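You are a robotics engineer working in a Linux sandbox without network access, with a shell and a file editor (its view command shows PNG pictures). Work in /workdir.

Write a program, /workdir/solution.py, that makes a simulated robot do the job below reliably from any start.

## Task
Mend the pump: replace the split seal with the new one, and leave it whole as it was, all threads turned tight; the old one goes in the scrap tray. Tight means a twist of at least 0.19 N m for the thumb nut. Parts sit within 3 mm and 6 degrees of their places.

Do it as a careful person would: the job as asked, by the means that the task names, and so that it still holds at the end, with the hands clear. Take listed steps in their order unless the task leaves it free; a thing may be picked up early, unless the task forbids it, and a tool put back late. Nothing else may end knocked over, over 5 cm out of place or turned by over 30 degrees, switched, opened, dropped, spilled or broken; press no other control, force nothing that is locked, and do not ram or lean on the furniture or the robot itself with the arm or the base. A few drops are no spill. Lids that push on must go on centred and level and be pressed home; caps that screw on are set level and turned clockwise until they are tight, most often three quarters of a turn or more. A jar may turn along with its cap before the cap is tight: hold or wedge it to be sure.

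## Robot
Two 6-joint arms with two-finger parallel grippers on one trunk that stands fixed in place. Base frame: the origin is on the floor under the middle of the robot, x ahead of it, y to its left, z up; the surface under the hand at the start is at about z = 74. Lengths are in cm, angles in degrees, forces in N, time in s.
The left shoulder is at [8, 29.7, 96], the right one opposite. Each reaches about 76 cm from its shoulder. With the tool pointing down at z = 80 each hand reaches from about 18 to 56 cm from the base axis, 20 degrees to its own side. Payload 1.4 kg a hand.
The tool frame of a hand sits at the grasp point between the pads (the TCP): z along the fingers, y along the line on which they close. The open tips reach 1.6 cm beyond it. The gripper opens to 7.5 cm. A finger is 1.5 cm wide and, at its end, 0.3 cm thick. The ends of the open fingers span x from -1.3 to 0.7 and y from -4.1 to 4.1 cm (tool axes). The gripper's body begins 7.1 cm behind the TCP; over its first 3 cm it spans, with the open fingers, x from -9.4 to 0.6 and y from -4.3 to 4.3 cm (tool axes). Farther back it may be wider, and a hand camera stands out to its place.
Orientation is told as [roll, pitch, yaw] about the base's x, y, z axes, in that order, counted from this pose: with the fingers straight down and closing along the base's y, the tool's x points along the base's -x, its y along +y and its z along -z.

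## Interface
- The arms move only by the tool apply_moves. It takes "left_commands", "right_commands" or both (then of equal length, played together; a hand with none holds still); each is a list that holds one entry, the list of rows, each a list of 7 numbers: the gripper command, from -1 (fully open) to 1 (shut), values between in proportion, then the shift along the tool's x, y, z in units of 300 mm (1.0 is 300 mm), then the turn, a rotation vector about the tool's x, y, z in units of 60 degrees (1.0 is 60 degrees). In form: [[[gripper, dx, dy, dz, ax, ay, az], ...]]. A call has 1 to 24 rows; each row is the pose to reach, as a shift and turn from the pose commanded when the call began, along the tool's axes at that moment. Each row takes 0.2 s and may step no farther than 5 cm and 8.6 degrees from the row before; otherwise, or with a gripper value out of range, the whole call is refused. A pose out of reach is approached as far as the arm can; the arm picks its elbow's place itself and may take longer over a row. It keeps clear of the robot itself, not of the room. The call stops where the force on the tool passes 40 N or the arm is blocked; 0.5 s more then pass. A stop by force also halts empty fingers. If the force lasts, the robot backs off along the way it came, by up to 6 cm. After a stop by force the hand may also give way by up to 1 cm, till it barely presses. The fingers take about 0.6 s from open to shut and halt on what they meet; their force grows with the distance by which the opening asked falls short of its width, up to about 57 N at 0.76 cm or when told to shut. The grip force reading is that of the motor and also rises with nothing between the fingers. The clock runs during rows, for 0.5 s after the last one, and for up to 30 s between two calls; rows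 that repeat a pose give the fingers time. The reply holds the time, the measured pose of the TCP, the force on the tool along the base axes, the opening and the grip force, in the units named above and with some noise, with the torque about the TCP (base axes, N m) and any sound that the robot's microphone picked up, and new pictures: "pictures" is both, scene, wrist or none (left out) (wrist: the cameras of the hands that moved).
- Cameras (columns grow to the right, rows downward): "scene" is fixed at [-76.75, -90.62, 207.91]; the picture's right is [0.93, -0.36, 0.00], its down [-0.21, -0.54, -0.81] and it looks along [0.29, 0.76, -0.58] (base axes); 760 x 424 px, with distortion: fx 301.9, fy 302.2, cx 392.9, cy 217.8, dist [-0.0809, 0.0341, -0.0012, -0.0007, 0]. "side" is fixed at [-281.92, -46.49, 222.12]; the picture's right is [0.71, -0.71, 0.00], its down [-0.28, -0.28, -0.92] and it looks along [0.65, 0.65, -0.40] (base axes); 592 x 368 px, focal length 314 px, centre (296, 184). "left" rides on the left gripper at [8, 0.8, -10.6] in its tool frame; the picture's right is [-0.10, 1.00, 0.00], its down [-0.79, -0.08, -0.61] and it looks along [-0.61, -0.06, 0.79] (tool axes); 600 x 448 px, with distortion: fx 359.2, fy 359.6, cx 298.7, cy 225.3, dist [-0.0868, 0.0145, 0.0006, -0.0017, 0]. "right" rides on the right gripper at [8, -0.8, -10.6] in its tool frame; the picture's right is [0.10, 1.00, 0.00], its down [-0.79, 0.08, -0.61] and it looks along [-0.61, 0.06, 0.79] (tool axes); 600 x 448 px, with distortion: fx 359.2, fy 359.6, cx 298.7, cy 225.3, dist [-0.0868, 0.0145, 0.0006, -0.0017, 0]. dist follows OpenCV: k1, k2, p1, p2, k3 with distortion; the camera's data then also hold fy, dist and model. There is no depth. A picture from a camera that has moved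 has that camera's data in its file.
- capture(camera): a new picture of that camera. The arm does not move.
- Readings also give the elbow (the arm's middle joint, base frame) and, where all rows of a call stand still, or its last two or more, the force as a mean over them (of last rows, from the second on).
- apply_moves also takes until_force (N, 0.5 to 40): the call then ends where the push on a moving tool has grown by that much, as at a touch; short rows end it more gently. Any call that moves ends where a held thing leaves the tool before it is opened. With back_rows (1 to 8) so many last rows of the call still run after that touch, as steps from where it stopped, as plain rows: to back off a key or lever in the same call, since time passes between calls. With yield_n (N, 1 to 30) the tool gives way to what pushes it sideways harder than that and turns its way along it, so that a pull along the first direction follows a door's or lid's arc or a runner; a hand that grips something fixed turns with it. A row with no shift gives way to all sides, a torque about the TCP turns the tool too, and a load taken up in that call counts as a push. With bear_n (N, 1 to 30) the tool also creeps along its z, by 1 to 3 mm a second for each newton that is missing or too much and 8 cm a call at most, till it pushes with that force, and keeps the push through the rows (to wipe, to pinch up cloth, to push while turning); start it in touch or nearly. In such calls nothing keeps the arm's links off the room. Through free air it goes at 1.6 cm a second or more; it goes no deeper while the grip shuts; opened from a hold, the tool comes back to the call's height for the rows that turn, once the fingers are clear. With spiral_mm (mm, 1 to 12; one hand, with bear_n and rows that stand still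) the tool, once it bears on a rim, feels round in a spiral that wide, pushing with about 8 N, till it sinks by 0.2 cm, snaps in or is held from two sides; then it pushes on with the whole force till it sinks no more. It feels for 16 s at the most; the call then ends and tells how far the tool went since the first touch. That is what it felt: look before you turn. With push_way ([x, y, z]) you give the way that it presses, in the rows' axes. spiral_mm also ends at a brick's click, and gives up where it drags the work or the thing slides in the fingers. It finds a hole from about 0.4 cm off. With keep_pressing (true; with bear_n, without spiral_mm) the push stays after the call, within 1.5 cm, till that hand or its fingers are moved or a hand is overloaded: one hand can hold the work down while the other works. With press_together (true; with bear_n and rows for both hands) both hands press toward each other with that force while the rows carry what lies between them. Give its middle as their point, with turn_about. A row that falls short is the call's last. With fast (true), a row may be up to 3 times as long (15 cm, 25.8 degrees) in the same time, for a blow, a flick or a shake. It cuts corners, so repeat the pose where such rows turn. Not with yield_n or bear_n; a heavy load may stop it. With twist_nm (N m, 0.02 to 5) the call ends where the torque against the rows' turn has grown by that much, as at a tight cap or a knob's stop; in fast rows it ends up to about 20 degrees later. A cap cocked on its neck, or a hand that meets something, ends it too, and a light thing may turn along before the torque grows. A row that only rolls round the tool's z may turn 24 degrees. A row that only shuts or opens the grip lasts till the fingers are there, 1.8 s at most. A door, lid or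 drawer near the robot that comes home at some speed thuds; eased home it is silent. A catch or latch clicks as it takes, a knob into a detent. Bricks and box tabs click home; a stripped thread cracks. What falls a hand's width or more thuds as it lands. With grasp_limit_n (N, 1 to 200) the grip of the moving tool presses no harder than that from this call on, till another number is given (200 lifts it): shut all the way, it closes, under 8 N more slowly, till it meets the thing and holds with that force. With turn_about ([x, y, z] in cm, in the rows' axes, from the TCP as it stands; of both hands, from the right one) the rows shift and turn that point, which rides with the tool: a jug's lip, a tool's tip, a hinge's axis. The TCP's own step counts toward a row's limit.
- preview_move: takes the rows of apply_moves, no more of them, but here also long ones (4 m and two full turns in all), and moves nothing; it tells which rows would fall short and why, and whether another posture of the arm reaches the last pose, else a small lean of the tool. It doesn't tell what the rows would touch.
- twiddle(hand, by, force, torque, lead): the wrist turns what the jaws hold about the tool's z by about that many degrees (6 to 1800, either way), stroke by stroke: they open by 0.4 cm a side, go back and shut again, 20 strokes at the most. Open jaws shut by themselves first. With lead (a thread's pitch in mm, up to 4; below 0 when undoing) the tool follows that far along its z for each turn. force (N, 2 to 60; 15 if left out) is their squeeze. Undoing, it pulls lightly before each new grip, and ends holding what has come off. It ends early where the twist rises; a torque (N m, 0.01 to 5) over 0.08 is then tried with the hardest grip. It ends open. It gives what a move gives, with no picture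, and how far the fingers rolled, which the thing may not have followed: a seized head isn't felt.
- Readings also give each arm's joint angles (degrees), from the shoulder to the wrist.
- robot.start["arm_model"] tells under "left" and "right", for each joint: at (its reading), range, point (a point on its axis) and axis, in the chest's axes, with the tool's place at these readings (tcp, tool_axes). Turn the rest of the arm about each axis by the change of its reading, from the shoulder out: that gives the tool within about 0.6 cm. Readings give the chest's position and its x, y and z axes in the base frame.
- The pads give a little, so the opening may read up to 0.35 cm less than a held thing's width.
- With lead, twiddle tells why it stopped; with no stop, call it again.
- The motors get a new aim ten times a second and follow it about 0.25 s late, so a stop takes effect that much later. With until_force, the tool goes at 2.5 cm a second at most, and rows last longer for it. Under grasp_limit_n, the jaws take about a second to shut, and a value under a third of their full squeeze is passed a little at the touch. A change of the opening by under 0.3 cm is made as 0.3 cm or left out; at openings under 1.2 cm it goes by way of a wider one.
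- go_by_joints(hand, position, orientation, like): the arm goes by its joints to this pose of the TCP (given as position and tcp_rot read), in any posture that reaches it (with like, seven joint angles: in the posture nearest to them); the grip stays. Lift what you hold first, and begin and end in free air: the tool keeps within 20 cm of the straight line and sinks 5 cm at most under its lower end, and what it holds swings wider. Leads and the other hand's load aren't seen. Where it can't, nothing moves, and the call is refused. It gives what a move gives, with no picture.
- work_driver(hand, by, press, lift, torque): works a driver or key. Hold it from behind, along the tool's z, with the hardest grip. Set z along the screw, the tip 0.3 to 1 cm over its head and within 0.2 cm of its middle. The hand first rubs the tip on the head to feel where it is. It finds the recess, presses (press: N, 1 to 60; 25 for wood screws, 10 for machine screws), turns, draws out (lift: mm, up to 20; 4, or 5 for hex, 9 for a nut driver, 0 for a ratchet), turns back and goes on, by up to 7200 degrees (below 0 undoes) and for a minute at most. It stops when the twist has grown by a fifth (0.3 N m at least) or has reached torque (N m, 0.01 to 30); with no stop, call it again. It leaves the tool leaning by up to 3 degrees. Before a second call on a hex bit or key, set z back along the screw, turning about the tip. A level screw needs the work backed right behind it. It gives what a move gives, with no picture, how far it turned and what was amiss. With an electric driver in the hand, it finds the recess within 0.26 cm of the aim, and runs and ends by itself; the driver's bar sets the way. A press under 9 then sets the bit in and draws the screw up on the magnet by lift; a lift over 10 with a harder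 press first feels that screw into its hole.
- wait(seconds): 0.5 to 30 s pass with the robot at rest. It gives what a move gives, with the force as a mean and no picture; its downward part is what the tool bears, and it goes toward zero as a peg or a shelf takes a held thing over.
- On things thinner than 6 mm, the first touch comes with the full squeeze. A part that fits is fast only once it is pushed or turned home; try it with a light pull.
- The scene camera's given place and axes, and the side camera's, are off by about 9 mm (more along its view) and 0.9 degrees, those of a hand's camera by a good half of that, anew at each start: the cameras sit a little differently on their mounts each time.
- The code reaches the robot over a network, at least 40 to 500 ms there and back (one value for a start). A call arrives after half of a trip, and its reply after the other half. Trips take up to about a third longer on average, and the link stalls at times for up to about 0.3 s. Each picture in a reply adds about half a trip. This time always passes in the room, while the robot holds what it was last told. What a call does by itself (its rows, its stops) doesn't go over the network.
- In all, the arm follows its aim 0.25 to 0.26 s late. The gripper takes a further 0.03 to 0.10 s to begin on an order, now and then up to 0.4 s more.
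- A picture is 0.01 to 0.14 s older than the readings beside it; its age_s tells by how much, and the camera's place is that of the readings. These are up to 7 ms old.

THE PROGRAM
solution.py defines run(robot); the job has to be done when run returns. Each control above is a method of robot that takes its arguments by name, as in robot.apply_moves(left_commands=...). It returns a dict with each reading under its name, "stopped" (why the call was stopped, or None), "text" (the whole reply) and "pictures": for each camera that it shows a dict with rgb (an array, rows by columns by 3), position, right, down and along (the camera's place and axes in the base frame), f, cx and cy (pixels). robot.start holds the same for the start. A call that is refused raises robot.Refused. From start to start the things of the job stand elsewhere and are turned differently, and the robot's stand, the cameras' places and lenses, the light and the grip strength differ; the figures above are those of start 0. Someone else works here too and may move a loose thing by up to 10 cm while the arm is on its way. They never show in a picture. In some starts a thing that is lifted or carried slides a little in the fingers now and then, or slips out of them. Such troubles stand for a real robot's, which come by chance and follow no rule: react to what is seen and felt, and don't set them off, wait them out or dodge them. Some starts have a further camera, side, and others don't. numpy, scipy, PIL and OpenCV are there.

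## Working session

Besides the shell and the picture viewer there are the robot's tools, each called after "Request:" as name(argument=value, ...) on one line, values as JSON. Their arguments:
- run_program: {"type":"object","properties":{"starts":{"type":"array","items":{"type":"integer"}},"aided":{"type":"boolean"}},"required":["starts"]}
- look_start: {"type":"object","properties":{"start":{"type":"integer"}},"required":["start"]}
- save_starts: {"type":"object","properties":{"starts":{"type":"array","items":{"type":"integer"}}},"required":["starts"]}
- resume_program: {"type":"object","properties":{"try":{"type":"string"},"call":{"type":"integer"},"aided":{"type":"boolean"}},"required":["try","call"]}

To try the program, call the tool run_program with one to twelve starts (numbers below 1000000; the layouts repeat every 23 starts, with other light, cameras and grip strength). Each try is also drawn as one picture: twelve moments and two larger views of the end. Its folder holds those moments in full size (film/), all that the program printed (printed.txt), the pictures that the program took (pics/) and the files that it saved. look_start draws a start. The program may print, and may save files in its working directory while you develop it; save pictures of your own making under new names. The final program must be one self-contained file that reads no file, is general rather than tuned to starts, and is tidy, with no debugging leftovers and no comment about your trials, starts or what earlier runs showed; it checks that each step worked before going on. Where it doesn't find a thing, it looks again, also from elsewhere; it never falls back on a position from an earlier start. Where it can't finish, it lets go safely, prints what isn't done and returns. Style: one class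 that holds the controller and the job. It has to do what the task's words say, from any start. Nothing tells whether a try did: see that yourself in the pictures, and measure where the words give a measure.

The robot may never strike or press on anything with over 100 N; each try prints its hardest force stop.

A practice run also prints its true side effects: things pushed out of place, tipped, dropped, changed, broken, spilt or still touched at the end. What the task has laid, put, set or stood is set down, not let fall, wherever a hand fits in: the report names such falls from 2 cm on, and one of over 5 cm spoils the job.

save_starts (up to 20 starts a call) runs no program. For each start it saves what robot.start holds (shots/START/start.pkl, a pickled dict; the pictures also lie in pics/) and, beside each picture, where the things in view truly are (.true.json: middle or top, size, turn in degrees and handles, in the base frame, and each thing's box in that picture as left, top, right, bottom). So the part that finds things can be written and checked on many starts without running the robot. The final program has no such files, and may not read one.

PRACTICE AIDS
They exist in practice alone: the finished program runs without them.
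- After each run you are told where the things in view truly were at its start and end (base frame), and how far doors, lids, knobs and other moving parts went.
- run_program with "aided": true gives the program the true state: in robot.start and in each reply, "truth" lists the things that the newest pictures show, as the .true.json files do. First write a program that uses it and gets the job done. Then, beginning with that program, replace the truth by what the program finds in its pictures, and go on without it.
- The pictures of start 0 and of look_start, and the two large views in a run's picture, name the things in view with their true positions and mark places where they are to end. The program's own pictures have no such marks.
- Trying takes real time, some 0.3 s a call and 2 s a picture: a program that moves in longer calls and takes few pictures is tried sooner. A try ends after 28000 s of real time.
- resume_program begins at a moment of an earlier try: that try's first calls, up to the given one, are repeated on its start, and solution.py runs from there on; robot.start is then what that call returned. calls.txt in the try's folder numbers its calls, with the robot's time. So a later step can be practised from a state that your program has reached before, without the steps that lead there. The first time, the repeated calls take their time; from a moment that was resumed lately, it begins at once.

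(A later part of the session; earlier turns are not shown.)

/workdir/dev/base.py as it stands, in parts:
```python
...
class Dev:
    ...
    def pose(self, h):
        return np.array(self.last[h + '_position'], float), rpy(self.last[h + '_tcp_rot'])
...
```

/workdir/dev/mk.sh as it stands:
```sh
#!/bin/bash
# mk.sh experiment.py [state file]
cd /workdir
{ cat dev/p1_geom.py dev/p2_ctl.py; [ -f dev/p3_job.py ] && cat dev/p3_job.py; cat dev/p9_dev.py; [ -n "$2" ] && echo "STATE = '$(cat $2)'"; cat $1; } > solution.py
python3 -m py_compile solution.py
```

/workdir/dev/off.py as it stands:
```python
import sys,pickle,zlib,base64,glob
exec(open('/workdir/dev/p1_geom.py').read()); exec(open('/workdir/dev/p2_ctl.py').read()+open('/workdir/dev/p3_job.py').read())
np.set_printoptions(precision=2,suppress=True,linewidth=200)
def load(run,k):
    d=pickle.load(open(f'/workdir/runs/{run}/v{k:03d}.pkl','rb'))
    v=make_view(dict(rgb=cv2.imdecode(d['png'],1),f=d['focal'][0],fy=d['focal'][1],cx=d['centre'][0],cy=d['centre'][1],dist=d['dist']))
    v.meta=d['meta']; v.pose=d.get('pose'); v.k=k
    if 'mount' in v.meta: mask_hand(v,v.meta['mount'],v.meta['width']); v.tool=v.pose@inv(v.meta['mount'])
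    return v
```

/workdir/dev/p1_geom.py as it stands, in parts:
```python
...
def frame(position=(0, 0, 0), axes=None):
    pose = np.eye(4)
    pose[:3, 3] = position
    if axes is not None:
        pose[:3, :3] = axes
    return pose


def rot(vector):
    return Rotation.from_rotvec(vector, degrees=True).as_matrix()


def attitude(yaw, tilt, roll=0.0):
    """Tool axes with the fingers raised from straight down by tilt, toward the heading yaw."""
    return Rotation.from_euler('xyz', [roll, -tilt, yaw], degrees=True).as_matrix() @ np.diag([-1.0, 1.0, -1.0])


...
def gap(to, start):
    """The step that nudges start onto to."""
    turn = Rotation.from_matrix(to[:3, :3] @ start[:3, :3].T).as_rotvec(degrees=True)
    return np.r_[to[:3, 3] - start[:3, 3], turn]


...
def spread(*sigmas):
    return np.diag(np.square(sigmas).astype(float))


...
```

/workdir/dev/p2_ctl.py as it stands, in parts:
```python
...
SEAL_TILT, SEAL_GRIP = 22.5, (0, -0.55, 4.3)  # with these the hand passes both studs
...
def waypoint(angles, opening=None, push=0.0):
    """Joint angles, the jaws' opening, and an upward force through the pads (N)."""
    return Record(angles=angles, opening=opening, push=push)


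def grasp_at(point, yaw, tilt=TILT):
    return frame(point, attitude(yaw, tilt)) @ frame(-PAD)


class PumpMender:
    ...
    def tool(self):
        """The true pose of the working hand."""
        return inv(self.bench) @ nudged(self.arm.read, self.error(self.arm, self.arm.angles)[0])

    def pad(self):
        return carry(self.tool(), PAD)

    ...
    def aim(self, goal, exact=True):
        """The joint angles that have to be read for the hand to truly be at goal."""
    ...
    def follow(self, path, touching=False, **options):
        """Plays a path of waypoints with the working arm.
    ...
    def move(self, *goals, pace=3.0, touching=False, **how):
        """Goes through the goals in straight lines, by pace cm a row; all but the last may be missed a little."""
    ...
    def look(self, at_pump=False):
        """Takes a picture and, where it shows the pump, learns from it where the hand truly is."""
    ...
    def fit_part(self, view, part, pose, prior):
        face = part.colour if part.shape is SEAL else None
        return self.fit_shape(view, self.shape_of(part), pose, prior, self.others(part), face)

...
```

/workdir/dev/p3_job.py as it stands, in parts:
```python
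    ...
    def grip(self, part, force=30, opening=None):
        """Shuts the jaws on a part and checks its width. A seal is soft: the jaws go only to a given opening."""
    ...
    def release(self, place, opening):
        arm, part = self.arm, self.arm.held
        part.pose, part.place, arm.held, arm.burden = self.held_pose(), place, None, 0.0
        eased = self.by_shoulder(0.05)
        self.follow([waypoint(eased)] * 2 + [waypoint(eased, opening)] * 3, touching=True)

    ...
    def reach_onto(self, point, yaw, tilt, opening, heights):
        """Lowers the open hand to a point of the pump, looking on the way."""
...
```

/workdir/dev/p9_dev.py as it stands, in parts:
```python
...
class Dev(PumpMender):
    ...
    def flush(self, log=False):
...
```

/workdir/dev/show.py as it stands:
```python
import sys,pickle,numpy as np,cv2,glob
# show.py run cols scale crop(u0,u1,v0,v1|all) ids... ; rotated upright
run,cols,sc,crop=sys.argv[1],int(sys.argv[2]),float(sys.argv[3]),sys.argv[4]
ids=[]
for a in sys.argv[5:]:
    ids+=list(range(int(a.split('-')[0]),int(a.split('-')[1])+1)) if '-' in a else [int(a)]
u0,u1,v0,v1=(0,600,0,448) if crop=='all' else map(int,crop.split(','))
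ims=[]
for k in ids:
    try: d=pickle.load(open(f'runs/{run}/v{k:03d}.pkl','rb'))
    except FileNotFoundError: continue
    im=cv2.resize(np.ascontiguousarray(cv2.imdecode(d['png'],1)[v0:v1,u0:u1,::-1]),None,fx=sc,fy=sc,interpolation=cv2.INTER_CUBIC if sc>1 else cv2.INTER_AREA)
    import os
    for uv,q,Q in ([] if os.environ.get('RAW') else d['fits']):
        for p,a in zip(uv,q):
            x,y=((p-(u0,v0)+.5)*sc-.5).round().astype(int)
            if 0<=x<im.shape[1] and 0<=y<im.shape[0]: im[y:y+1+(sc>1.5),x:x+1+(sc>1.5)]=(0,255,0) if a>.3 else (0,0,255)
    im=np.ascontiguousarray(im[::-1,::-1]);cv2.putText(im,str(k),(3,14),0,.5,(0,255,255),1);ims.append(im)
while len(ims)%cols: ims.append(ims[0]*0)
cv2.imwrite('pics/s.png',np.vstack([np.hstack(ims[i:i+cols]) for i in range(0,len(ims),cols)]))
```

```bash
cd /workdir && f() { sed -E 's/truth.*(split[^;]*;).*(block.*)/truth \1 \2/' | cut -c1-120; }; echo "== 9 rest"; sed -n '/>> old seal: pump/,$p' runs/032_start9/log.txt | f | sed -n '59,85p' | grep -v "held"; for s in 2 4; do echo "=== $s"; sed -n '/>> old seal: pump/,/>> new seal: board/p' runs/032_start$s/log.txt | f | awk '/lead/{printf "%s/%s/%s ", $2,$3,$5; next} /held/{printf "z%s yaw%s | ", $4,$7; next} {print ""; print}' | grep -v '^$'; done; cat > /tmp/a.py <<'E'
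exec(open('/workdir/dev/off.py').read())
for run in ('032_start0','032_start2','032_start4','032_start9'):
    last=None
    for f in sorted(glob.glob(f'/workdir/runs/{run}/v*.pkl')):
        d=pickle.load(open(f,'rb')); m=d['meta']
        b=[t for t in m['truth'] if t['name']=='valve block']
        if b:
            s=(b[0]['centre'],b[0]['yaw'],b[0]['tilt'])
            if s!=last: print(run[4:],f[-7:-4],s,end='; ')
            last=s
    print()
E
python3 /tmp/a.py | sed 's/start[0-9] //2g'
```

```text
== 9 rest
    lead 2 1.86 Fz -12.4 w 5.11 v97 r0.47/274
    lead 2.5 2.29 Fz -13.1 w 5.11 v98 r0.51/278
    lead 3 2.68 Fz -14.8 w 5.11 v99 r0.45/310
  v101 reg False q 0.26 n 327 step [-0.01  0.02  0.08  0.09 -0.01 -0.02]
    old seal 0 -0.02 3.93 -1.53 8.72 -91.2 0.7 Fz -1.8 w 6.23 v101 r0.46/317
    lead 1 0.89 Fz -9.4 w 5.15 v102 r0.46/341
    lead 1.5 1.39 Fz -10.7 w 5.15 v103 r0.46/322
    lead 2 1.85 Fz -12.6 w 5.15 v104 r0.48/303
    lead 2.5 2.35 Fz -13.2 w 5.15 v105 r0.46/302
    lead 3 2.74 Fz -14.5 w 5.15 v106 r0.46/302
    lead 3.5 3.14 Fz -14.4 w 5.15 v107 r0.48/314
    lead 4 3.59 Fz -16.1 w 5.15 v108 r0.50/312
    lead 4.5 4.02 Fz -16.4 w 5.15 v109 r0.50/307
    lead 5 -0.57 Fz 0.1 w 4.57 v110 r0.49/320
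=== 2
>> old seal: pump -> board call 151 t 316.1 left
    old seal -0.01 -0.04 3.19 -0.25 -0.65 0 0.57 Fz 2.1 w 6.4 v68 r0.55/458
1/0.91/-7.7 z3.45 yaw-89.74 | 1.5/1.41/-9.6 z3.45 yaw-89.75 | 2/1.9/-10.0 z3.48 yaw-89.75 | 2.5/2.3/-11.6 z3.5 yaw-89.69 | 3/2.64/-13.5 z3.56 yaw-89.91 | 3.5/2.95/-13.6 z3.78 yaw-89.98 | 4/3.35/-14.7 z3.93 yaw-90.03 | 4.5/3.83/-15.1 z3.97 yaw-90.06 | 5/4.03/-15.3 z4.25 yaw-90.01 | 
    old seal -0.07 -0.02 4.08 -0.59 1.83 -90.18 0.67 Fz -1.9 w 6.2 v79 r0.56/319
1/0.91/-7.2 z4.11 yaw-89.18 | 1.5/1.43/-8.6 z4.1 yaw-89.14 | 2/1.86/-10.0 z4.14 yaw-89.8 | 2.5/2.27/-11.8 z4.28 yaw-90.14 | 3/2.38/-11.1 z4.73 yaw-90.93 | zstopped yaw7 | 3.5/-0.3/-0.5 
  v86 reg False q 0.33 n 298 step [ 0.45 -0.06  0.06  0.06  0.23 -0.22]
  v86 reg False q 0.34 n 296 step [ 0.45 -0.05  0.07 -0.    0.32 -0.25]
Setback: the pump is not where it was.
     truth split 0.3,-0.1,8.2 t3; block 0,0,7 y-86
z16.93 yaw-92.46 | 
     truth split 0.6,-0.3,17.3 t3; block 0,0,7 y-86
>> old seal: hand -> board call 200 t 372.7 left
z2.12 yaw-55.73 | 
    locate old seal -9.96 -7.81 -0.09 0.1 0.06 -55.22 0.81 146 Fz -1.3 w 6.77 v90 r0.66/304
     truth split -9.5,-8.4,0.5; block 0,0,7 y-86
>> new seal: board -> pump call 207 t 382.8 left
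=== 4
>> old seal: pump -> board call 132 t 289.0 left
    old seal 0 -0.03 3.19 -0.37 0.2 0 0.55 Fz 2.0 w 6.4 v58 r0.45/397
1/0.94/-9.7 z3.24 yaw-90.18 | 1.5/1.48/-10.8 z3.27 yaw-90.2 | 2/1.97/-12.8 z3.27 yaw-90.22 | 2.5/2.34/-13.8 z3.4 yaw-90.31 | 3/2.8/-15.1 z3.51 yaw-90.55 | 3.5/3.24/-16.6 z3.54 yaw-90.6 | 4/3.53/-18.1 
  v66 reg False q 0.27 n 270 step [-0.19 -0.17  0.    0.04  0.11  0.42]
  v66 reg True q 0.53 n 260 step [ 0.59 -0.26 -0.07  0.02  0.02  0.31]
z3.69 yaw-90.58 | 4.5/3.47/-16.4 
  v67 reg False q 0.27 n 248 step [-0.16 -0.15  0.    0.02  0.11  0.47]
  v67 reg True q 0.57 n 233 step [ 0.62 -0.16  0.1   0.56  0.28  0.46]
z4.36 yaw-90.7 | 
    old seal -0.08 -0.04 4.25 -1.4 2.72 -91 0.62 Fz -1.2 w 6.23 v68 r0.51/265
1/0.97/-10.0 z4.25 yaw-90.45 | 1.5/1.42/-11.8 z4.32 yaw-90.37 | 2/1.87/-14.4 z4.35 yaw-90.33 | 2.5/2.3/-14.0 z4.46 yaw-90.43 | 3/2.74/-17.0 z4.52 yaw-89.98 | zstopped yaw8 | 3.5/0.24/-1.9 z7.33 yaw-90.32 | z15.31 yaw-90.35 | 
     truth split -0.2,0.1,15.6 t2; block 0,0,7 y-91
>> old seal: hand -> board call 178 t 347.0 left
z2.75 yaw-18.68 | 
    locate old seal -10 -8.06 -0.13 0.04 -0.17 -18.73 0.74 145 Fz -2.0 w 6.65 v78 r0.47/274
     truth split -10.4,-7.8,0.5; block 0,0,7 y-91
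>> new seal: board -> pump call 185 t 358.0 left
start0 001 ([49.0, 16.0, 81.8], -90.0, 0); 069 ([48.9, 16.0, 81.8], -88.0, 0); 070 ([48.8, 16.1, 81.8], -81.0, 0); 
start2 001 ([49.0, 11.0, 81.8], -90.0, 0); 074 ([48.9, 11.0, 81.8], -90.0, 0); 075 ([48.8, 11.1, 81.8], -90.0, 0); 076 ([48.7, 11.1, 81.8], -90.0, 0); 078 ([48.5, 11.2, 81.8], -90.0, 0); 084 ([48.4, 11.3, 81.8], -90.0, 0); 085 ([48.1, 11.5, 81.8], -89.0, 0); 086 ([47.9, 11.6, 81.8], -86.0, 0); 
start4 001 ([44.0, 16.0, 81.8], -90.0, 0); 064 ([43.8, 16.1, 81.8], -90.0, 0); 065 ([43.5, 16.2, 81.8], -90.0, 0); 066 ([42.9, 16.4, 81.8], -90.0, 0); 067 ([42.4, 16.6, 81.8], -91.0, 0); 072 ([42.3, 16.6, 81.8], -91.0, 0); 073 ([42.1, 16.7, 81.8], -91.0, 0); 074 ([41.9, 16.8, 81.8], -91.0, 0); 075 ([41.7, 16.9, 81.8], -91.0, 0); 
start9 001 ([44.0, 1.0, 81.8], -90.0, 0); 072 ([43.5, 1.4, 81.8], -90.0, 0); 075 ([43.2, 1.6, 81.8], -90.0, 0); 076 ([43.0, 1.8, 81.8], -90.0, 0); 082 ([42.8, 1.9, 81.8], -90.0, 0); 089 ([42.6, 2.0, 81.8], -90.0, 0); 090 ([42.6, 2.1, 81.8], -90.0, 0); 091 ([42.3, 2.4, 81.8], -90.0, 0); 092 ([42.1, 2.6, 81.8], -89.0, 0); 093 ([41.7, 3.0, 81.8], -89.0, 0); 098 ([41.6, 3.1, 81.8], -89.0, 0); 099 ([41.5, 3.2, 81.8], -89.0, 0); 100 ([41.3, 3.4, 81.8], -88.0, 0); 103 ([41.3, 3.4, 81.8], -89.0, 0); 107 ([40.9, 3.8, 81.8], -88.0, 0); 109 ([40.9, 3.9, 81.8], -88.0, 0); 110 ([40.6, 4.1, 81.8], -88.0, 0); 111 ([40.2, 4.6, 81.8], -88.0, 0); 
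```

```bash
cd /workdir && cat > /tmp/a.py <<'E'
exec(open('/workdir/dev/off.py').read())
for run,ks in (('032_start0',range(65,72)),('032_start2',range(82,88)),('032_start4',range(61,68))):
    st,L=pickle.load(open(f'/workdir/runs/{run}/log.pkl','rb'))
    for k in ks:
        d=pickle.load(open(f'/workdir/runs/{run}/v{k:03d}.pkl','rb')); m=d['meta']; r=L[m['call']-1][2]
        b=[t for t in m['truth'] if t['name']=='valve block'][0]; s=[t for t in m['truth'] if t['name']=='split seal'][0]
        print(k,r['left_position'],r['left_tcp_rot'],'F',r['left_contact_force'],'T',r['left_wrist_torque'],r['left_gripper_width'],r['left_gripper_force'],b['centre'][:2],b['yaw'],s['centre'][2],s['yaw'])
E
python3 /tmp/a.py;  python3 dev/show.py 032_start0 3 0.8 all 68 69 70
```

```text
Traceback (most recent call last):
  File "/tmp/a.py", line 7, in <module>
    print(k,r['left_position'],r['left_tcp_rot'],'F',r['left_contact_force'],'T',r['left_wrist_torque'],r['left_gripper_width'],r['left_gripper_force'],b['centre'][:2],b['yaw'],s['centre'][2],s['yaw'])
            ~^^^^^^^^^^^^^^^^^
KeyError: 'left_position'
```

View /workdir/pics/s.png

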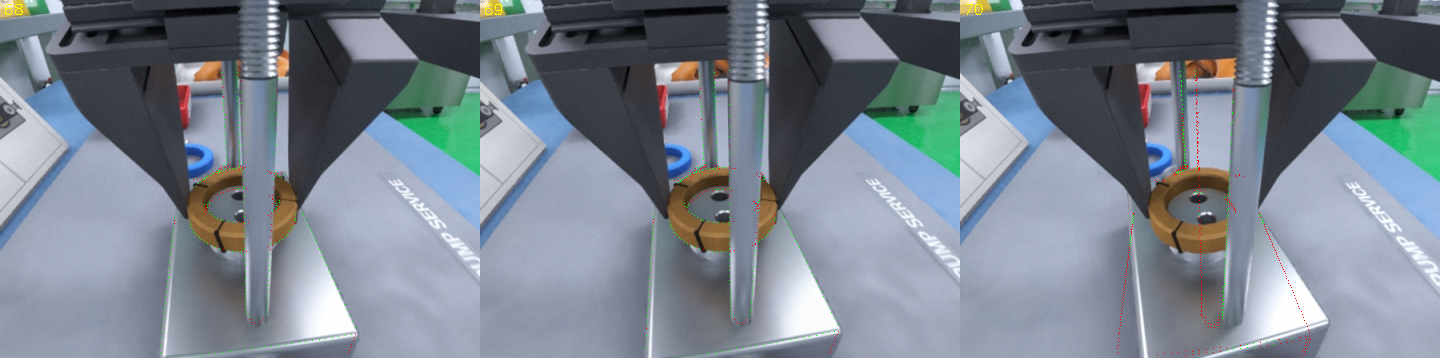

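```bash
cd /workdir && cat > dev/e_rock.py <<'E'
def run(robot):
    d = Dev(robot); seal = d.old_seal
    d.note = lambda *a: None
    def show(tag):
        v = d.look(True); R = d.readings
        f = d.fit_part(v, seal, frame((0, 0, max(3.2, seal.pose[2, 3]))), spread(.08, .08, .3, 4, 4, 1)); seal.pose = frame((0, 0, f.pose[2, 3]))
        s = [t for t in d.robot.truth if t['name'] == 'split seal'][0]; b = [t for t in d.robot.truth if t['name'] == 'valve block'][0]
        r = Rotation.from_matrix(d.tool()[:3, :3] @ inv(attitude(-90, 22.5))).as_rotvec(degrees=True)
        print(tag, 'seal', gap(f.pose, np.eye(4))[2:5], 'true', round(s['centre'][2] - 75.3, 2), s['tilt'], 'blk', b['centre'], b['yaw'], b['tilt'], 'pad', d.pad(), r.round(1), 'w', d.arm.width, 'Fz', R['left_contact_force'][2])
        return s['centre'][2] - 75.3
    try:
        d.reach_onto(SEAL_GRIP, -90, SEAL_TILT, 6.4, (12, 5, 1.5))
        h = 3.2
        for top, opening in ((3.95, 4.5), (5.1, 4.8)):
            tilt = SEAL_TILT if h < 3.8 else 20
            d.move(grasp_at((0, -0.55, 4.3) if h < 3.8 else (0, -0.3, h + 0.65), -90, tilt), pace=0.7, touching=True)
            d.look(True)
            d.grip(seal, 40, opening)
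            show('grip'); y = d.pad()[1]
            for k in range(14):
                F, th = (4, 4, 4, 4, 4, 4, 6, 6, 6, 6, 8, 8, 8, 8)[k], (4, 4, 7, 7, 7, 7, 7, 7, 7, 7, 7, 7, 7, 7)[k] * (-1) ** k
                c = np.array([0, 0, seal.pose[2, 3] + .5])
                goal = frame(c, rot((0, th, 0))) @ frame(-c) @ grasp_at((0, y, d.pad()[2]), -90, tilt)
                try: d.follow([waypoint(d.aim(goal), push=F)] * 3, touching=True)
                except Setback as e: print(e)
                h = show('  F%d th%d' % (F, th))
                if h > top: break
            if top > 5: break
            d.follow([waypoint(d.aim(grasp_at((0, y, d.pad()[2]), -90, tilt)))] * 3, touching=True)
            d.release('loose', 6.2)
            h = show('free')
    finally:
        d.flush(True)
E
dev/mk.sh dev/e_rock.py runs/032_start4/state_132.txt
```

```text
(no output)
```

Request:
resume_program(try="032_start4", call=132, aided=true)

```text
start 4: the program ran to its end; ended at 352 s after 59 calls; force stops 0; side effects: none; picture: runs/033_start4/film.png
truly, at the start (base frame, cm): new seal middle [55.3, 11.9, 75.3], turned -96.0 degrees; pump cylinder middle [44.0, 16.0, 82.2], turned -90.0 degrees; pump piston middle [44.0, 16.0, 85.0], turned -90.0 degrees; stroke spacer middle [44.0, 16.0, 82.2], turned -90.0 degrees; guide bush middle [44.0, 16.0, 86.0], turned -90.0 degrees; pump yoke middle [44.0, 16.0, 86.9], turned -90.0 degrees; thumb nut middle [44.0, 20.5, 88.2], turned -90.0 degrees; thumb nut middle [44.0, 11.5, 88.2], turned -90.0 degrees; split seal middle [44.0, 16.0, 78.5], turned -90.0 degrees; scrap tray top [53.0, -10.5, 75.2], turned -90.0 degrees; orange cloth middle [39.4, -32.3, 76.5], its own corners [[48.0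, -29.8, 74.5], [46.2, -36.8, 74.5], [42.8, -36.5, 75.0], [33.3, -24.0, 74.5]], 26% lying open; cloth tray middle [41.0, -32.5, 75.2], turned -90.0 degrees; scrap tray middle [53.0, -10.5, 76.2], turned -90.0 degrees; valve block middle [44.0, 16.0, 81.8], turned -90.0 degrees; service board middle [44.0, 16.0, 74.4], turned -90.0 degrees; mailer leaflet middle [55.8, -31.1, 53.3], turned 0.0 degrees
truly, at the end (base frame, cm): new seal middle [55.3, 11.9, 75.3], turned -96.0 degrees; pump cylinder middle [35.4, 29.0, 78.0], turned -90.0 degrees; pump piston middle [35.4, 28.9, 80.7], turned -90.0 degrees; pump yoke middle [44.9, 33.0, 75.3], turned -90.0 degrees; thumb nut middle [34.9, 42.9, 75.6], turned -108.0 degrees; thumb nut middle [34.9, 37.1, 75.6], turned -119.0 degrees; split seal middle [44.0, 16.0, 79.9], turned -90.0 degrees; scrap tray top [53.0, -10.5, 75.2], turned -90.0 degrees; valve block middle [44.0, 16.0, 81.8], turned -90.0 degrees; service board middle [44.0, 16.0, 74.4], turned -90.0 degrees; orange cloth middle [39.4, -32.3, 76.5], its own corners [[48.0, -29.8, 74.5], [46.2, -36.8, 74.5], [42.8, -36.5, 75.0], [33.3, -24.0, 74.5]], 26% lying open; cloth tray middle [41.0, -32.5, 75.2], turned -90.0 degrees; pump leaflet middle [70.3, 22.1, 87.3], turned -89.0 degrees; scrap tray middle [53.0, -10.5, 76.2], turned -90.0 degrees
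0.1 -0.7  5.4] [ 0.3 -7.4  0.5] w 5.0 Fz -7.8
  F6 th7 seal [ 4.13 -0.85  5.72] true 4.1 7 blk [44.0, 16.0, 81.8] -90.0 0 pad [ 0.12 -0.72  5.72] [0.9 6.6 0.2] w 5.0 Fz -5.7
free seal [4.12 0.19 0.25] true 4.1 0 blk [44.0, 16.0, 81.8] -90.0 0 pad [ 0.04 -0.76  5.71] [ 0.3 -0.   0.2] w 6.23 Fz -1.5
grip seal [4.11 0.27 0.21] true 4.1 0 blk [44.0, 16.0, 81.8] -90.0 0 pad [ 0.   -0.55  5.06] [ 2.2 -0.3 -0.1] w 5.11 Fz 0.3
  F4 th4 seal [4.16 0.87 3.77] true 4.2 4 blk [44.0, 16.0, 81.8] -90.0 0 pad [ 0.02 -0.55  5.1 ] [ 2.8  3.4 -0.4] w 5.11 Fz -4.0
  F4 th-4 seal [ 4.22  0.92 -3.77] true 4.2 3 blk [44.0, 16.0, 81.8] -90.0 0 pad [-0.02 -0.55  5.15] [ 2.6 -4.1  0.2] w 5.11 Fz -4.2
  F4 th7 seal [4.33 1.45 6.28] true 4.3 7 blk [44.0, 16.0, 81.8] -90.0 0 pad [ 0.04 -0.56  5.28] [ 3.2  6.3 -0.2] w 5.11 Fz -4.6
  F4 th-7 seal [ 4.44  1.57 -6.57] true 4.3 6 blk [44.0, 16.0, 81.8] -90.0 0 pad [-0.07 -0.56  5.35] [ 3.1 -7.   0.4] w 5.11 Fz -4.8
  F4 th7 seal [ 4.59 -0.49  2.57] true 4.6 2 blk [44.0, 16.0, 81.8] -90.0 0 pad [ 0.05 -0.55  5.8 ] [ 3.3  6.6 -0.2] w 4.97 Fz -4.3
  F4 th-7 seal [ 4.59 -0.74 -0.58] true 4.6 2 blk [44.0, 16.0, 81.8] -90.0 0 pad [-0.08 -0.56  6.17] [ 2.7 -7.4  0.6] w 4.93 Fz -2.0
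   [call 176 stopped: stopped in row 5 (left hand): the held thing left the tool; the commanded pose is now the measured one]
stopped in row 5 (left hand): the held thing left the tool; the commanded pose is now the measured one
  F6 th7 seal [ 4.72 -5.64 -0.94] true 4.6 1 blk [44.0, 16.0, 81.8] -90.0 0 pad [ 0.85 -1.45  8.14] [ 1.1  4.6 -0.3] w 4.72 Fz -0.2
  F6 th-7 seal [ 4.87 -4.3  -0.37] true 4.6 1 blk [44.0, 16.0, 81.8] -90.0 0 pad [ 1.34 -1.43 10.05] [  1.  -11.1   0.7] w 4.72 Fz 0.9
  F6 th7 seal [ 4.86 -1.88  1.98] true 4.6 1 blk [44.0, 16.0, 81.8] -90.0 0 pad [ 0.72 -1.16 11.5 ] [ 1.2  5.7 -0.1] w 4.72 Fz 0.0
  F6 th-7 seal [4.91 1.78 0.9 ] true 4.6 1 blk [44.0, 16.0, 81.8] -90.0 0 pad [ 0.67 -1.39 13.52] [  1.  -10.8   0.2] w 4.72 Fz -0.3
  F8 th7 seal [ 4.9  -4.94  0.1 ] true 4.6 1 blk [44.0, 16.0, 81.8] -90.0 0 pad [ 1.04 -1.21 15.67] [0.9 5.3 0.1] w 4.72 Fz -0.6
  F8 th-7 seal [ 4.99 -0.82  0.46] true 4.6 1 blk [44.0, 16.0, 81.8] -90.0 0 pad [ 0.48 -1.43 18.28] [  0.5 -12.6   0.3] w 4.72 Fz 0.1
  F8 th7 seal [ 5.03  1.35 -0.71] true 4.6 1 blk [44.0, 16.0, 81.8] -90.0 0 pad [ 1.35 -1.07 20.41] [0.9 5.4 0.4] w 4.72 Fz -1.4
  F8 th-7 seal [ 5.06 -0.2   1.19] true 4.6 1 blk [44.0, 16.0, 81.8] -90.0 0 pad [-0.38 -1.32 22.82] [  0.4 -12.4   0.3] w 4.72 Fz 1.4
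```

```bash
cd /workdir && cut -c1-170 runs/033_start4/printed.txt | head -20
```

```text
grip seal [ 3.26 -0.16  0.19] true 3.2 0 blk [44.0, 16.0, 81.8] -90.0 0 pad [ 0.02 -0.71  4.8 ] [-0.3 -0.3  0.1] w 5.04 Fz -0.1
  F4 th4 seal [3.4  0.56 3.61] true 3.4 4 blk [44.0, 16.0, 81.8] -90.0 0 pad [ 0.1  -0.69  4.97] [ 0.5  3.4 -0.1] w 5.04 Fz -3.2
  F4 th-4 seal [ 3.46  0.15 -2.75] true 3.4 4 blk [44.0, 16.0, 81.8] -90.0 0 pad [-0.01 -0.72  4.98] [ 0.3 -4.1  0.4] w 5.04 Fz -2.9
  F4 th7 seal [3.52 0.66 5.98] true 3.5 7 blk [44.0, 16.0, 81.8] -90.0 0 pad [ 0.12 -0.71  5.1 ] [ 0.7  6.5 -0.2] w 5.04 Fz -4.7
  F4 th-7 seal [ 3.62  0.31 -6.17] true 3.5 7 blk [44.0, 16.0, 81.8] -90.0 0 pad [-0.1  -0.71  5.16] [ 0.3 -7.1  0.2] w 5.04 Fz -5.6
  F4 th7 seal [3.72 0.62 5.73] true 3.7 6 blk [44.0, 16.0, 81.8] -90.0 0 pad [ 0.11 -0.73  5.31] [ 0.5  6.3 -0.1] w 5.04 Fz -3.3
  F4 th-7 seal [ 3.87 -0.91 -7.16] true 3.8 7 blk [44.0, 16.0, 81.8] -90.0 0 pad [-0.1 -0.7  5.4] [ 0.3 -7.4  0.5] w 5.0 Fz -7.8
  F6 th7 seal [ 4.13 -0.85  5.72] true 4.1 7 blk [44.0, 16.0, 81.8] -90.0 0 pad [ 0.12 -0.72  5.72] [0.9 6.6 0.2] w 5.0 Fz -5.7
free seal [4.12 0.19 0.25] true 4.1 0 blk [44.0, 16.0, 81.8] -90.0 0 pad [ 0.04 -0.76  5.71] [ 0.3 -0.   0.2] w 6.23 Fz -1.5
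grip seal [4.11 0.27 0.21] true 4.1 0 blk [44.0, 16.0, 81.8] -90.0 0 pad [ 0.   -0.55  5.06] [ 2.2 -0.3 -0.1] w 5.11 Fz 0.3
  F4 th4 seal [4.16 0.87 3.77] true 4.2 4 blk [44.0, 16.0, 81.8] -90.0 0 pad [ 0.02 -0.55  5.1 ] [ 2.8  3.4 -0.4] w 5.11 Fz -4.0
  F4 th-4 seal [ 4.22  0.92 -3.77] true 4.2 3 blk [44.0, 16.0, 81.8] -90.0 0 pad [-0.02 -0.55  5.15] [ 2.6 -4.1  0.2] w 5.11 Fz -4.2
  F4 th7 seal [4.33 1.45 6.28] true 4.3 7 blk [44.0, 16.0, 81.8] -90.0 0 pad [ 0.04 -0.56  5.28] [ 3.2  6.3 -0.2] w 5.11 Fz -4.6
  F4 th-7 seal [ 4.44  1.57 -6.57] true 4.3 6 blk [44.0, 16.0, 81.8] -90.0 0 pad [-0.07 -0.56  5.35] [ 3.1 -7.   0.4] w 5.11 Fz -4.8
  F4 th7 seal [ 4.59 -0.49  2.57] true 4.6 2 blk [44.0, 16.0, 81.8] -90.0 0 pad [ 0.05 -0.55  5.8 ] [ 3.3  6.6 -0.2] w 4.97 Fz -4.3
  F4 th-7 seal [ 4.59 -0.74 -0.58] true 4.6 2 blk [44.0, 16.0, 81.8] -90.0 0 pad [-0.08 -0.56  6.17] [ 2.7 -7.4  0.6] w 4.93 Fz -2.0
   [call 176 stopped: stopped in row 5 (left hand): the held thing left the tool; the commanded pose is now the measured one]
stopped in row 5 (left hand): the held thing left the tool; the commanded pose is now the measured one
  F6 th7 seal [ 4.72 -5.64 -0.94] true 4.6 1 blk [44.0, 16.0, 81.8] -90.0 0 pad [ 0.85 -1.45  8.14] [ 1.1  4.6 -0.3] w 4.72 Fz -0.2
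  F6 th-7 seal [ 4.87 -4.3  -0.37] true 4.6 1 blk [44.0, 16.0, 81.8] -90.0 0 pad [ 1.34 -1.43 10.05] [  1.  -11.1   0.7] w 4.72 Fz 0.9
```

```bash
cd /workdir; f() { sed -E "s/truth.*($1[^;]*;).*(block.*)/truth \1 \2/" | cut -c1-125; }; echo "== 2 yoke"; sed -n '/>> yoke: pump/,/>> cylinder: pump/p' runs/032_start2/log.txt | f yoke | head -24;  echo "== 9 yoke"; sed -n '/>> yoke: pump/,/>> cylinder: pump/p' runs/032_start9/log.txt | f yoke | head -10; for s in 0 2 4; do echo "== $s new"; sed -n '/>> new seal: hand/,/Traceback/p' runs/032_start$s/log.txt | f new | grep -v "sits" | head -32 | tail -n +3; done
```

```text
== 2 yoke
>> yoke: pump -> board call 99 t 231.3 left
   [call 107 stopped: stopped in row 6 (left hand): the held thing left the tool; the commanded pose is now the measured one]
Setback: the yoke slipped out of the fingers.
     truth yoke 0,0,12.1 y-90; block 0,0,7 y-90
     truth yoke 0,0,12.1 y-90; block 0,0,7 y-90
>> yoke: None -> board call 110 t 246.2 left
    on pump yoke 0.02 -0.02 11.55 -0.16 -1.05 0.08 0.76 168 Fz 1.6 w 7.49 v50 r0.56/943
     truth yoke 0,0,12.1 y-90; block 0,0,7 y-90
>> yoke: loose -> board call 112 t 249.5 left
    held 0.2 -0.05 16.76 0.23 1.27 0.03 0.82 Fz -2.6 w 3.37 v54 r0.57/290
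     truth yoke 0.2,-0.1,17.3 y-90 t2; block 0,0,7 y-90
>> yoke: hand -> board call 122 t 261.9 left
   [call 123 stopped: stopped in row 12 (left hand): the held thing left the tool; the commanded pose is now the measured one
Setback: the yoke slipped out of the fingers.
     truth yoke 0.9,17.2,0.5 y-90; block 0,0,7 y-90
     truth yoke 0.9,17.2,0.5 y-90; block 0,0,7 y-90
>> yoke: None -> board call 126 t 268.4 left
    spot yoke 1.02 17.2 0 -0.01 -0.12 0.34 0.87 186 Fz -2.5 w 7.49 v56 r0.64/924
    locate yoke 1 17.18 -0.06 0.07 -0.09 0.26 0.87 186 Fz -2.1 w 7.49 v58 r0.53/519
     truth yoke 0.9,17.2,0.5 y-90; block 0,0,7 y-90
>> cylinder: pump -> board call 132 t 292.2 left
== 9 yoke
>> yoke: pump -> board call 101 t 238.3 left
Setback: the yoke was not gripped.
     truth yoke 0.1,0,12.1 y-90; block 0,0,7 y-90
     truth yoke 0.1,0,12.1 y-90; block 0,0,7 y-90
>> yoke: pump -> board call 112 t 251.2 left
    held 0.13 0.1 17.07 -0.22 -0.12 0.2 0.83 Fz -1.6 w 3.38 v54 r0.56/293
     truth yoke 0.2,0.1,17.5 y-90; block 0,0,7 y-90
>> yoke: hand -> board call 122 t 261.8 left
    held 1.21 17.16 2.28 -0.29 -0.02 0.16 0.78 Fz 0.3 w 3.38 v55 r0.59/259
    locate yoke 1.03 17.25 -0.12 -0.61 -0.09 0.08 0.84 186 Fz -2.0 w 4.86 v56 r0.52/372
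== 0 new
    held -0.1 0.24 8.92 0.21 0.57 -90.06 0.77 Fz 0.9 w 4.87 v83 r0.48/292
    held -0.09 0.07 6 0.53 0.55 -89.51 0.74 Fz 1.5 w 4.87 v84 r0.49/236
    line 0.43 -0.16 0 1 Fz 1.5 w 4.87 v84 r0.49/236
    held -0.03 -0.11 6.08 0.77 0.28 -89.52 0.73 Fz -1.0 w 4.87 v85 r0.53/242
    line 0.4 0.01 0 1.08 Fz -1.0 w 4.87 v85 r0.53/242
    held 0.17 -0.03 6.08 1.51 0.38 -89.42 0.71 Fz 0.2 w 4.87 v86 r0.55/243
    line 0.19 -0.07 0 1.08 Fz 0.2 w 4.87 v86 r0.55/243
    held 0.25 -0.11 6.1 1.45 0.3 -89.21 0.75 Fz -0.8 w 4.87 v87 r0.59/248
    line 0.12 0 0 1.1 Fz -0.8 w 4.87 v87 r0.59/248
    held 0.36 -0.09 6.13 1.62 0.14 -89.05 0.72 Fz 0.2 w 4.87 v88 r0.62/245
    line 0.02 -0.01 0 1.13 Fz 0.2 w 4.87 v88 r0.62/245
    held -0.06 -0.12 5.24 1.92 1.83 -89 0.67 Fz 0.8 w 4.87 v89 r0.51/241
    held -0.05 -0.13 5.24 2.04 1.94 -88.98 0.67 Fz 3.2 w 4.87 v90 r0.51/239
    held -0.03 -0.13 5.03 6.34 2.57 -88.32 0.64 Fz 5.4 w 4.93 v91 r0.52/218
    held 0.01 -0.01 5.2 8.7 4.77 -88.91 0.64 Fz -8.1 w 4.93 v92 r0.54/224
    line 0.07 -0.16 0 0.2 Fz -8.1 w 4.93 v92 r0.54/224
    held -0.03 -0.22 5.17 8.36 4.35 -88.98 0.66 Fz -4.7 w 4.9 v93 r0.56/230
    line 0.09 0.05 0 0.17 Fz -4.7 w 4.9 v93 r0.56/230
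    held -0.05 -0.31 5.16 7.88 4.24 -88.97 0.65 Fz -3.8 w 4.9 v94 r0.57/227
    line 0.1 0.14 0 0.16 Fz -3.8 w 4.9 v94 r0.57/227
    held -0.05 -0.32 5.17 8.32 4.65 -88.73 0.67 Fz -4.9 w 4.9 v95 r0.54/226
    line 0.11 0.15 0 0.17 Fz -4.9 w 4.9 v95 r0.54/226
    held -0.05 -0.33 5.19 8.86 5.76 -88.61 0.65 Fz -4.4 w 4.9 v96 r0.50/227
    line 0.12 0.16 0 0.19 Fz -4.4 w 4.9 v96 r0.50/227
   [call 223 stopped: stopped in row 2 (left hand): the held thing left the tool; the commanded pose is now the measured one]
Setback: stopped in row 2 (left hand): the held thing left the tool; the commanded pose is now the measured one.
     truth new 0.3,-0.5,6.2 t9; block 0,0,7 y-81
    held 0.54 -0.14 16.7 10.35 5.65 -88.22 0.84 Fz -1.2 w 4.87 v98 r0.56/237
     truth new 0.5,-0.2,16.9 t10; block 0,0,7 y-81
>> new seal: hand -> pump call 226 t 361.4 left
== 2 new
    locate new seal -1.61 -14.13 0.06 0.12 0.28 -9.97 0.88 143 Fz -0.6 w 6.73 v96 r0.51/261
     truth new -0.7,-14.2,0.5; block 0,0,7 y-86
>> new seal: board -> pump call 223 t 402.5 left
    locate new seal -1.69 -14.08 0.01 0.2 0.05 -9.98 0.87 146 Fz 0.9 w 7.33 v97 X0.48/122
    locate new seal -1.86 -14.24 -0.02 0.19 0.1 -9.98 0.87 144 Fz 1.1 w 7.33 v98 X0.44/125
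    pick -0.17 -0.16 -1.45 Fz 1.1 w 7.33 v98 X0.44/125
  v99 reg False q 0.44 n 118 step [ 0.45  0.03 -0.25  0.37  0.25 -0.37]
    locate new seal -1.89 -14.3 -0.01 0.14 0 -9.98 0.87 144 Fz 4.4 w 7.33 v99 X0.44/118
    pick -0.12 -0.19 -0.03 Fz 4.4 w 7.33 v99 X0.44/118
    held -1.88 -13.91 2.41 -0.28 0.32 -54.56 0.87 Fz -1.6 w 4.85 v100 X0.44/131
     truth new -0.8,-14,2.8; block 0,0,7 y-86
>> new seal: hand -> pump call 232 t 412.5 left
    held 0.27 0.15 15.49 -0.08 0.18 -90.13 0.88 Fz 1.2 w 4.85 v101 r0.58/308
    held 0.1 0.14 9.04 -0.04 0.38 -89.8 0.73 Fz 0.6 w 4.85 v102 r0.48/315
    held 0.14 -0.02 5.97 0.19 0.49 -89.91 0.71 Fz 0.7 w 4.85 v103 r0.52/274
    line 0.17 -0.13 0 0.97 Fz 0.7 w 4.85 v103 r0.52/274
    held 0.3 -0.16 6.14 -0.07 -0.14 -89.83 0.69 Fz -0.4 w 4.85 v104 r0.52/277
    line 0.06 -0.01 0 1.14 Fz -0.4 w 4.85 v104 r0.52/277
    held 0.05 -0.07 4.85 4.29 7.17 -89.66 0.63 Fz 0.3 w 4.85 v105 r0.56/274
    new seal 0.07 0.01 4.81 3.57 7.32 -89.68 0.1 Fz -0.5 w 6.24 v106 r0.54/312
Setback: the new seal is not seen on the pump.
     truth new 0.2,-0.4,5 t31; block 0,0,7 y-86
     truth new 0.2,-0.4,5 t31; block 0,0,7 y-86
>> new seal: None -> pump call 247 t 430.4 left
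    on pump new seal -0.08 -0.16 4.56 26.28 12.39 -2.33 0.35 119 Fz 0.3 w 7.42 v108 r0.64/673
    spot new seal 4.02 -1.15 -0.19 0.02 0.04 0 0.3 52 Fz 0.3 w 7.42 v108 r0.64/673
    on pump new seal 0.17 -0.27 4.57 24.77 17.01 2.43 0.7 106 Fz -1.2 w 7.42 v109 r0.59/628
     truth new 0.2,-0.4,5 t31; block 0,0,7 y-86
>> new seal: loose -> pump call 251 t 437.0 left
    new seal 0.09 -0.14 4.56 25.2 15.78 2.58 0.64 Fz 1.8 w 4.12 v113 r0.50/299
== 4 new
    held -0.14 -0.34 9.03 0.23 0.36 -90.17 0.71 Fz 1.1 w 4.87 v84 r0.51/261
    held -0.08 -0.37 6.04 0.32 0.55 -90.34 0.65 Fz 0.7 w 4.87 v85 r0.47/221
    line 0.51 0.24 0 1.04 Fz 0.7 w 4.87 v85 r0.47/221
    held 0.47 -0.35 6.06 2.31 0.13 -90.1 0.67 Fz -0.6 w 4.87 v86 r0.50/228
    line -0.04 0.23 0 1.06 Fz -0.6 w 4.87 v86 r0.50/228
    held 0.22 -0.19 6.05 2.67 1.22 -90.08 0.68 Fz 0.3 w 4.87 v87 r0.59/214
    line 0.21 0.06 0 1.05 Fz 0.3 w 4.87 v87 r0.59/214
    held 0.39 -0.39 6.04 3.24 0.75 -90.09 0.64 Fz -1.1 w 4.87 v88 r0.53/229
    line 0.03 0.26 0 1.04 Fz -1.1 w 4.87 v88 r0.53/229
    held 0.17 -0.28 6.04 3.43 1.89 -90.3 0.69 Fz -0.5 w 4.87 v89 r0.55/220
    line 0.26 0.15 0 1.04 Fz -0.5 w 4.87 v89 r0.55/220
    held 0.52 -0.49 6.07 4.39 1.31 -89.95 0.65 Fz -0.4 w 4.87 v90 r0.51/230
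    line -0.09 0.35 0 1.07 Fz -0.4 w 4.87 v90 r0.51/230
    held 0.41 -0.39 6.08 4.99 2 -89.99 0.67 Fz -0.4 w 4.87 v91 r0.54/223
    line 0.02 0.25 0 1.08 Fz -0.4 w 4.87 v91 r0.54/223
    held 0.26 -0.3 6.1 5.39 2.8 -89.81 0.68 Fz -0.9 w 4.87 v92 r0.54/219
    line 0.19 0.16 0 1.1 Fz -0.9 w 4.87 v92 r0.54/219
    held -0.04 -0.38 4.89 12.37 11.19 -89.05 0.73 Fz 1.1 w 5.04 v93 r0.56/194
   [call 218 stopped: stopped in row 5 (left hand): the held thing left the tool; the commanded pose is now the measured one]
Setback: stopped in row 5 (left hand): the held thing left the tool; the commanded pose is now the measured one.
     truth new 0.3,-0.7,5.9 t13; block 0,0,7 y-91
    held 0.19 -0.75 16.89 12.44 9.83 -88.72 0.82 Fz -1.3 w 4.87 v95 r0.58/277
     truth new 0.1,-0.9,17 t14; block 0,0,7 y-91
>> new seal: hand -> pump call 221 t 400.6 left
    held -2.19 -14.26 2.19 -0.71 0.18 41.86 0.85 Fz 1.5 w 4.87 v96 r0.51/267
    locate new seal -2.09 -14.03 0.13 -0.68 0.47 41.85 0.86 143 Fz -2.0 w 6.75 v97 r0.49/321
     truth new -2.7,-14.2,0.5; block 0,0,7 y-91
>> new seal: board -> pump call 229 t 414.4 left
    locate new seal -2.14 -14.47 0.12 0.35 0.06 41.85 0.87 144 Fz 0.2 w 7.35 v98 X0.46/81
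    locate new seal -2.27 -14.64 0.09 0.44 0 41.85 0.86 143 Fz 1.1 w 7.35 v99 X0.45/80
```

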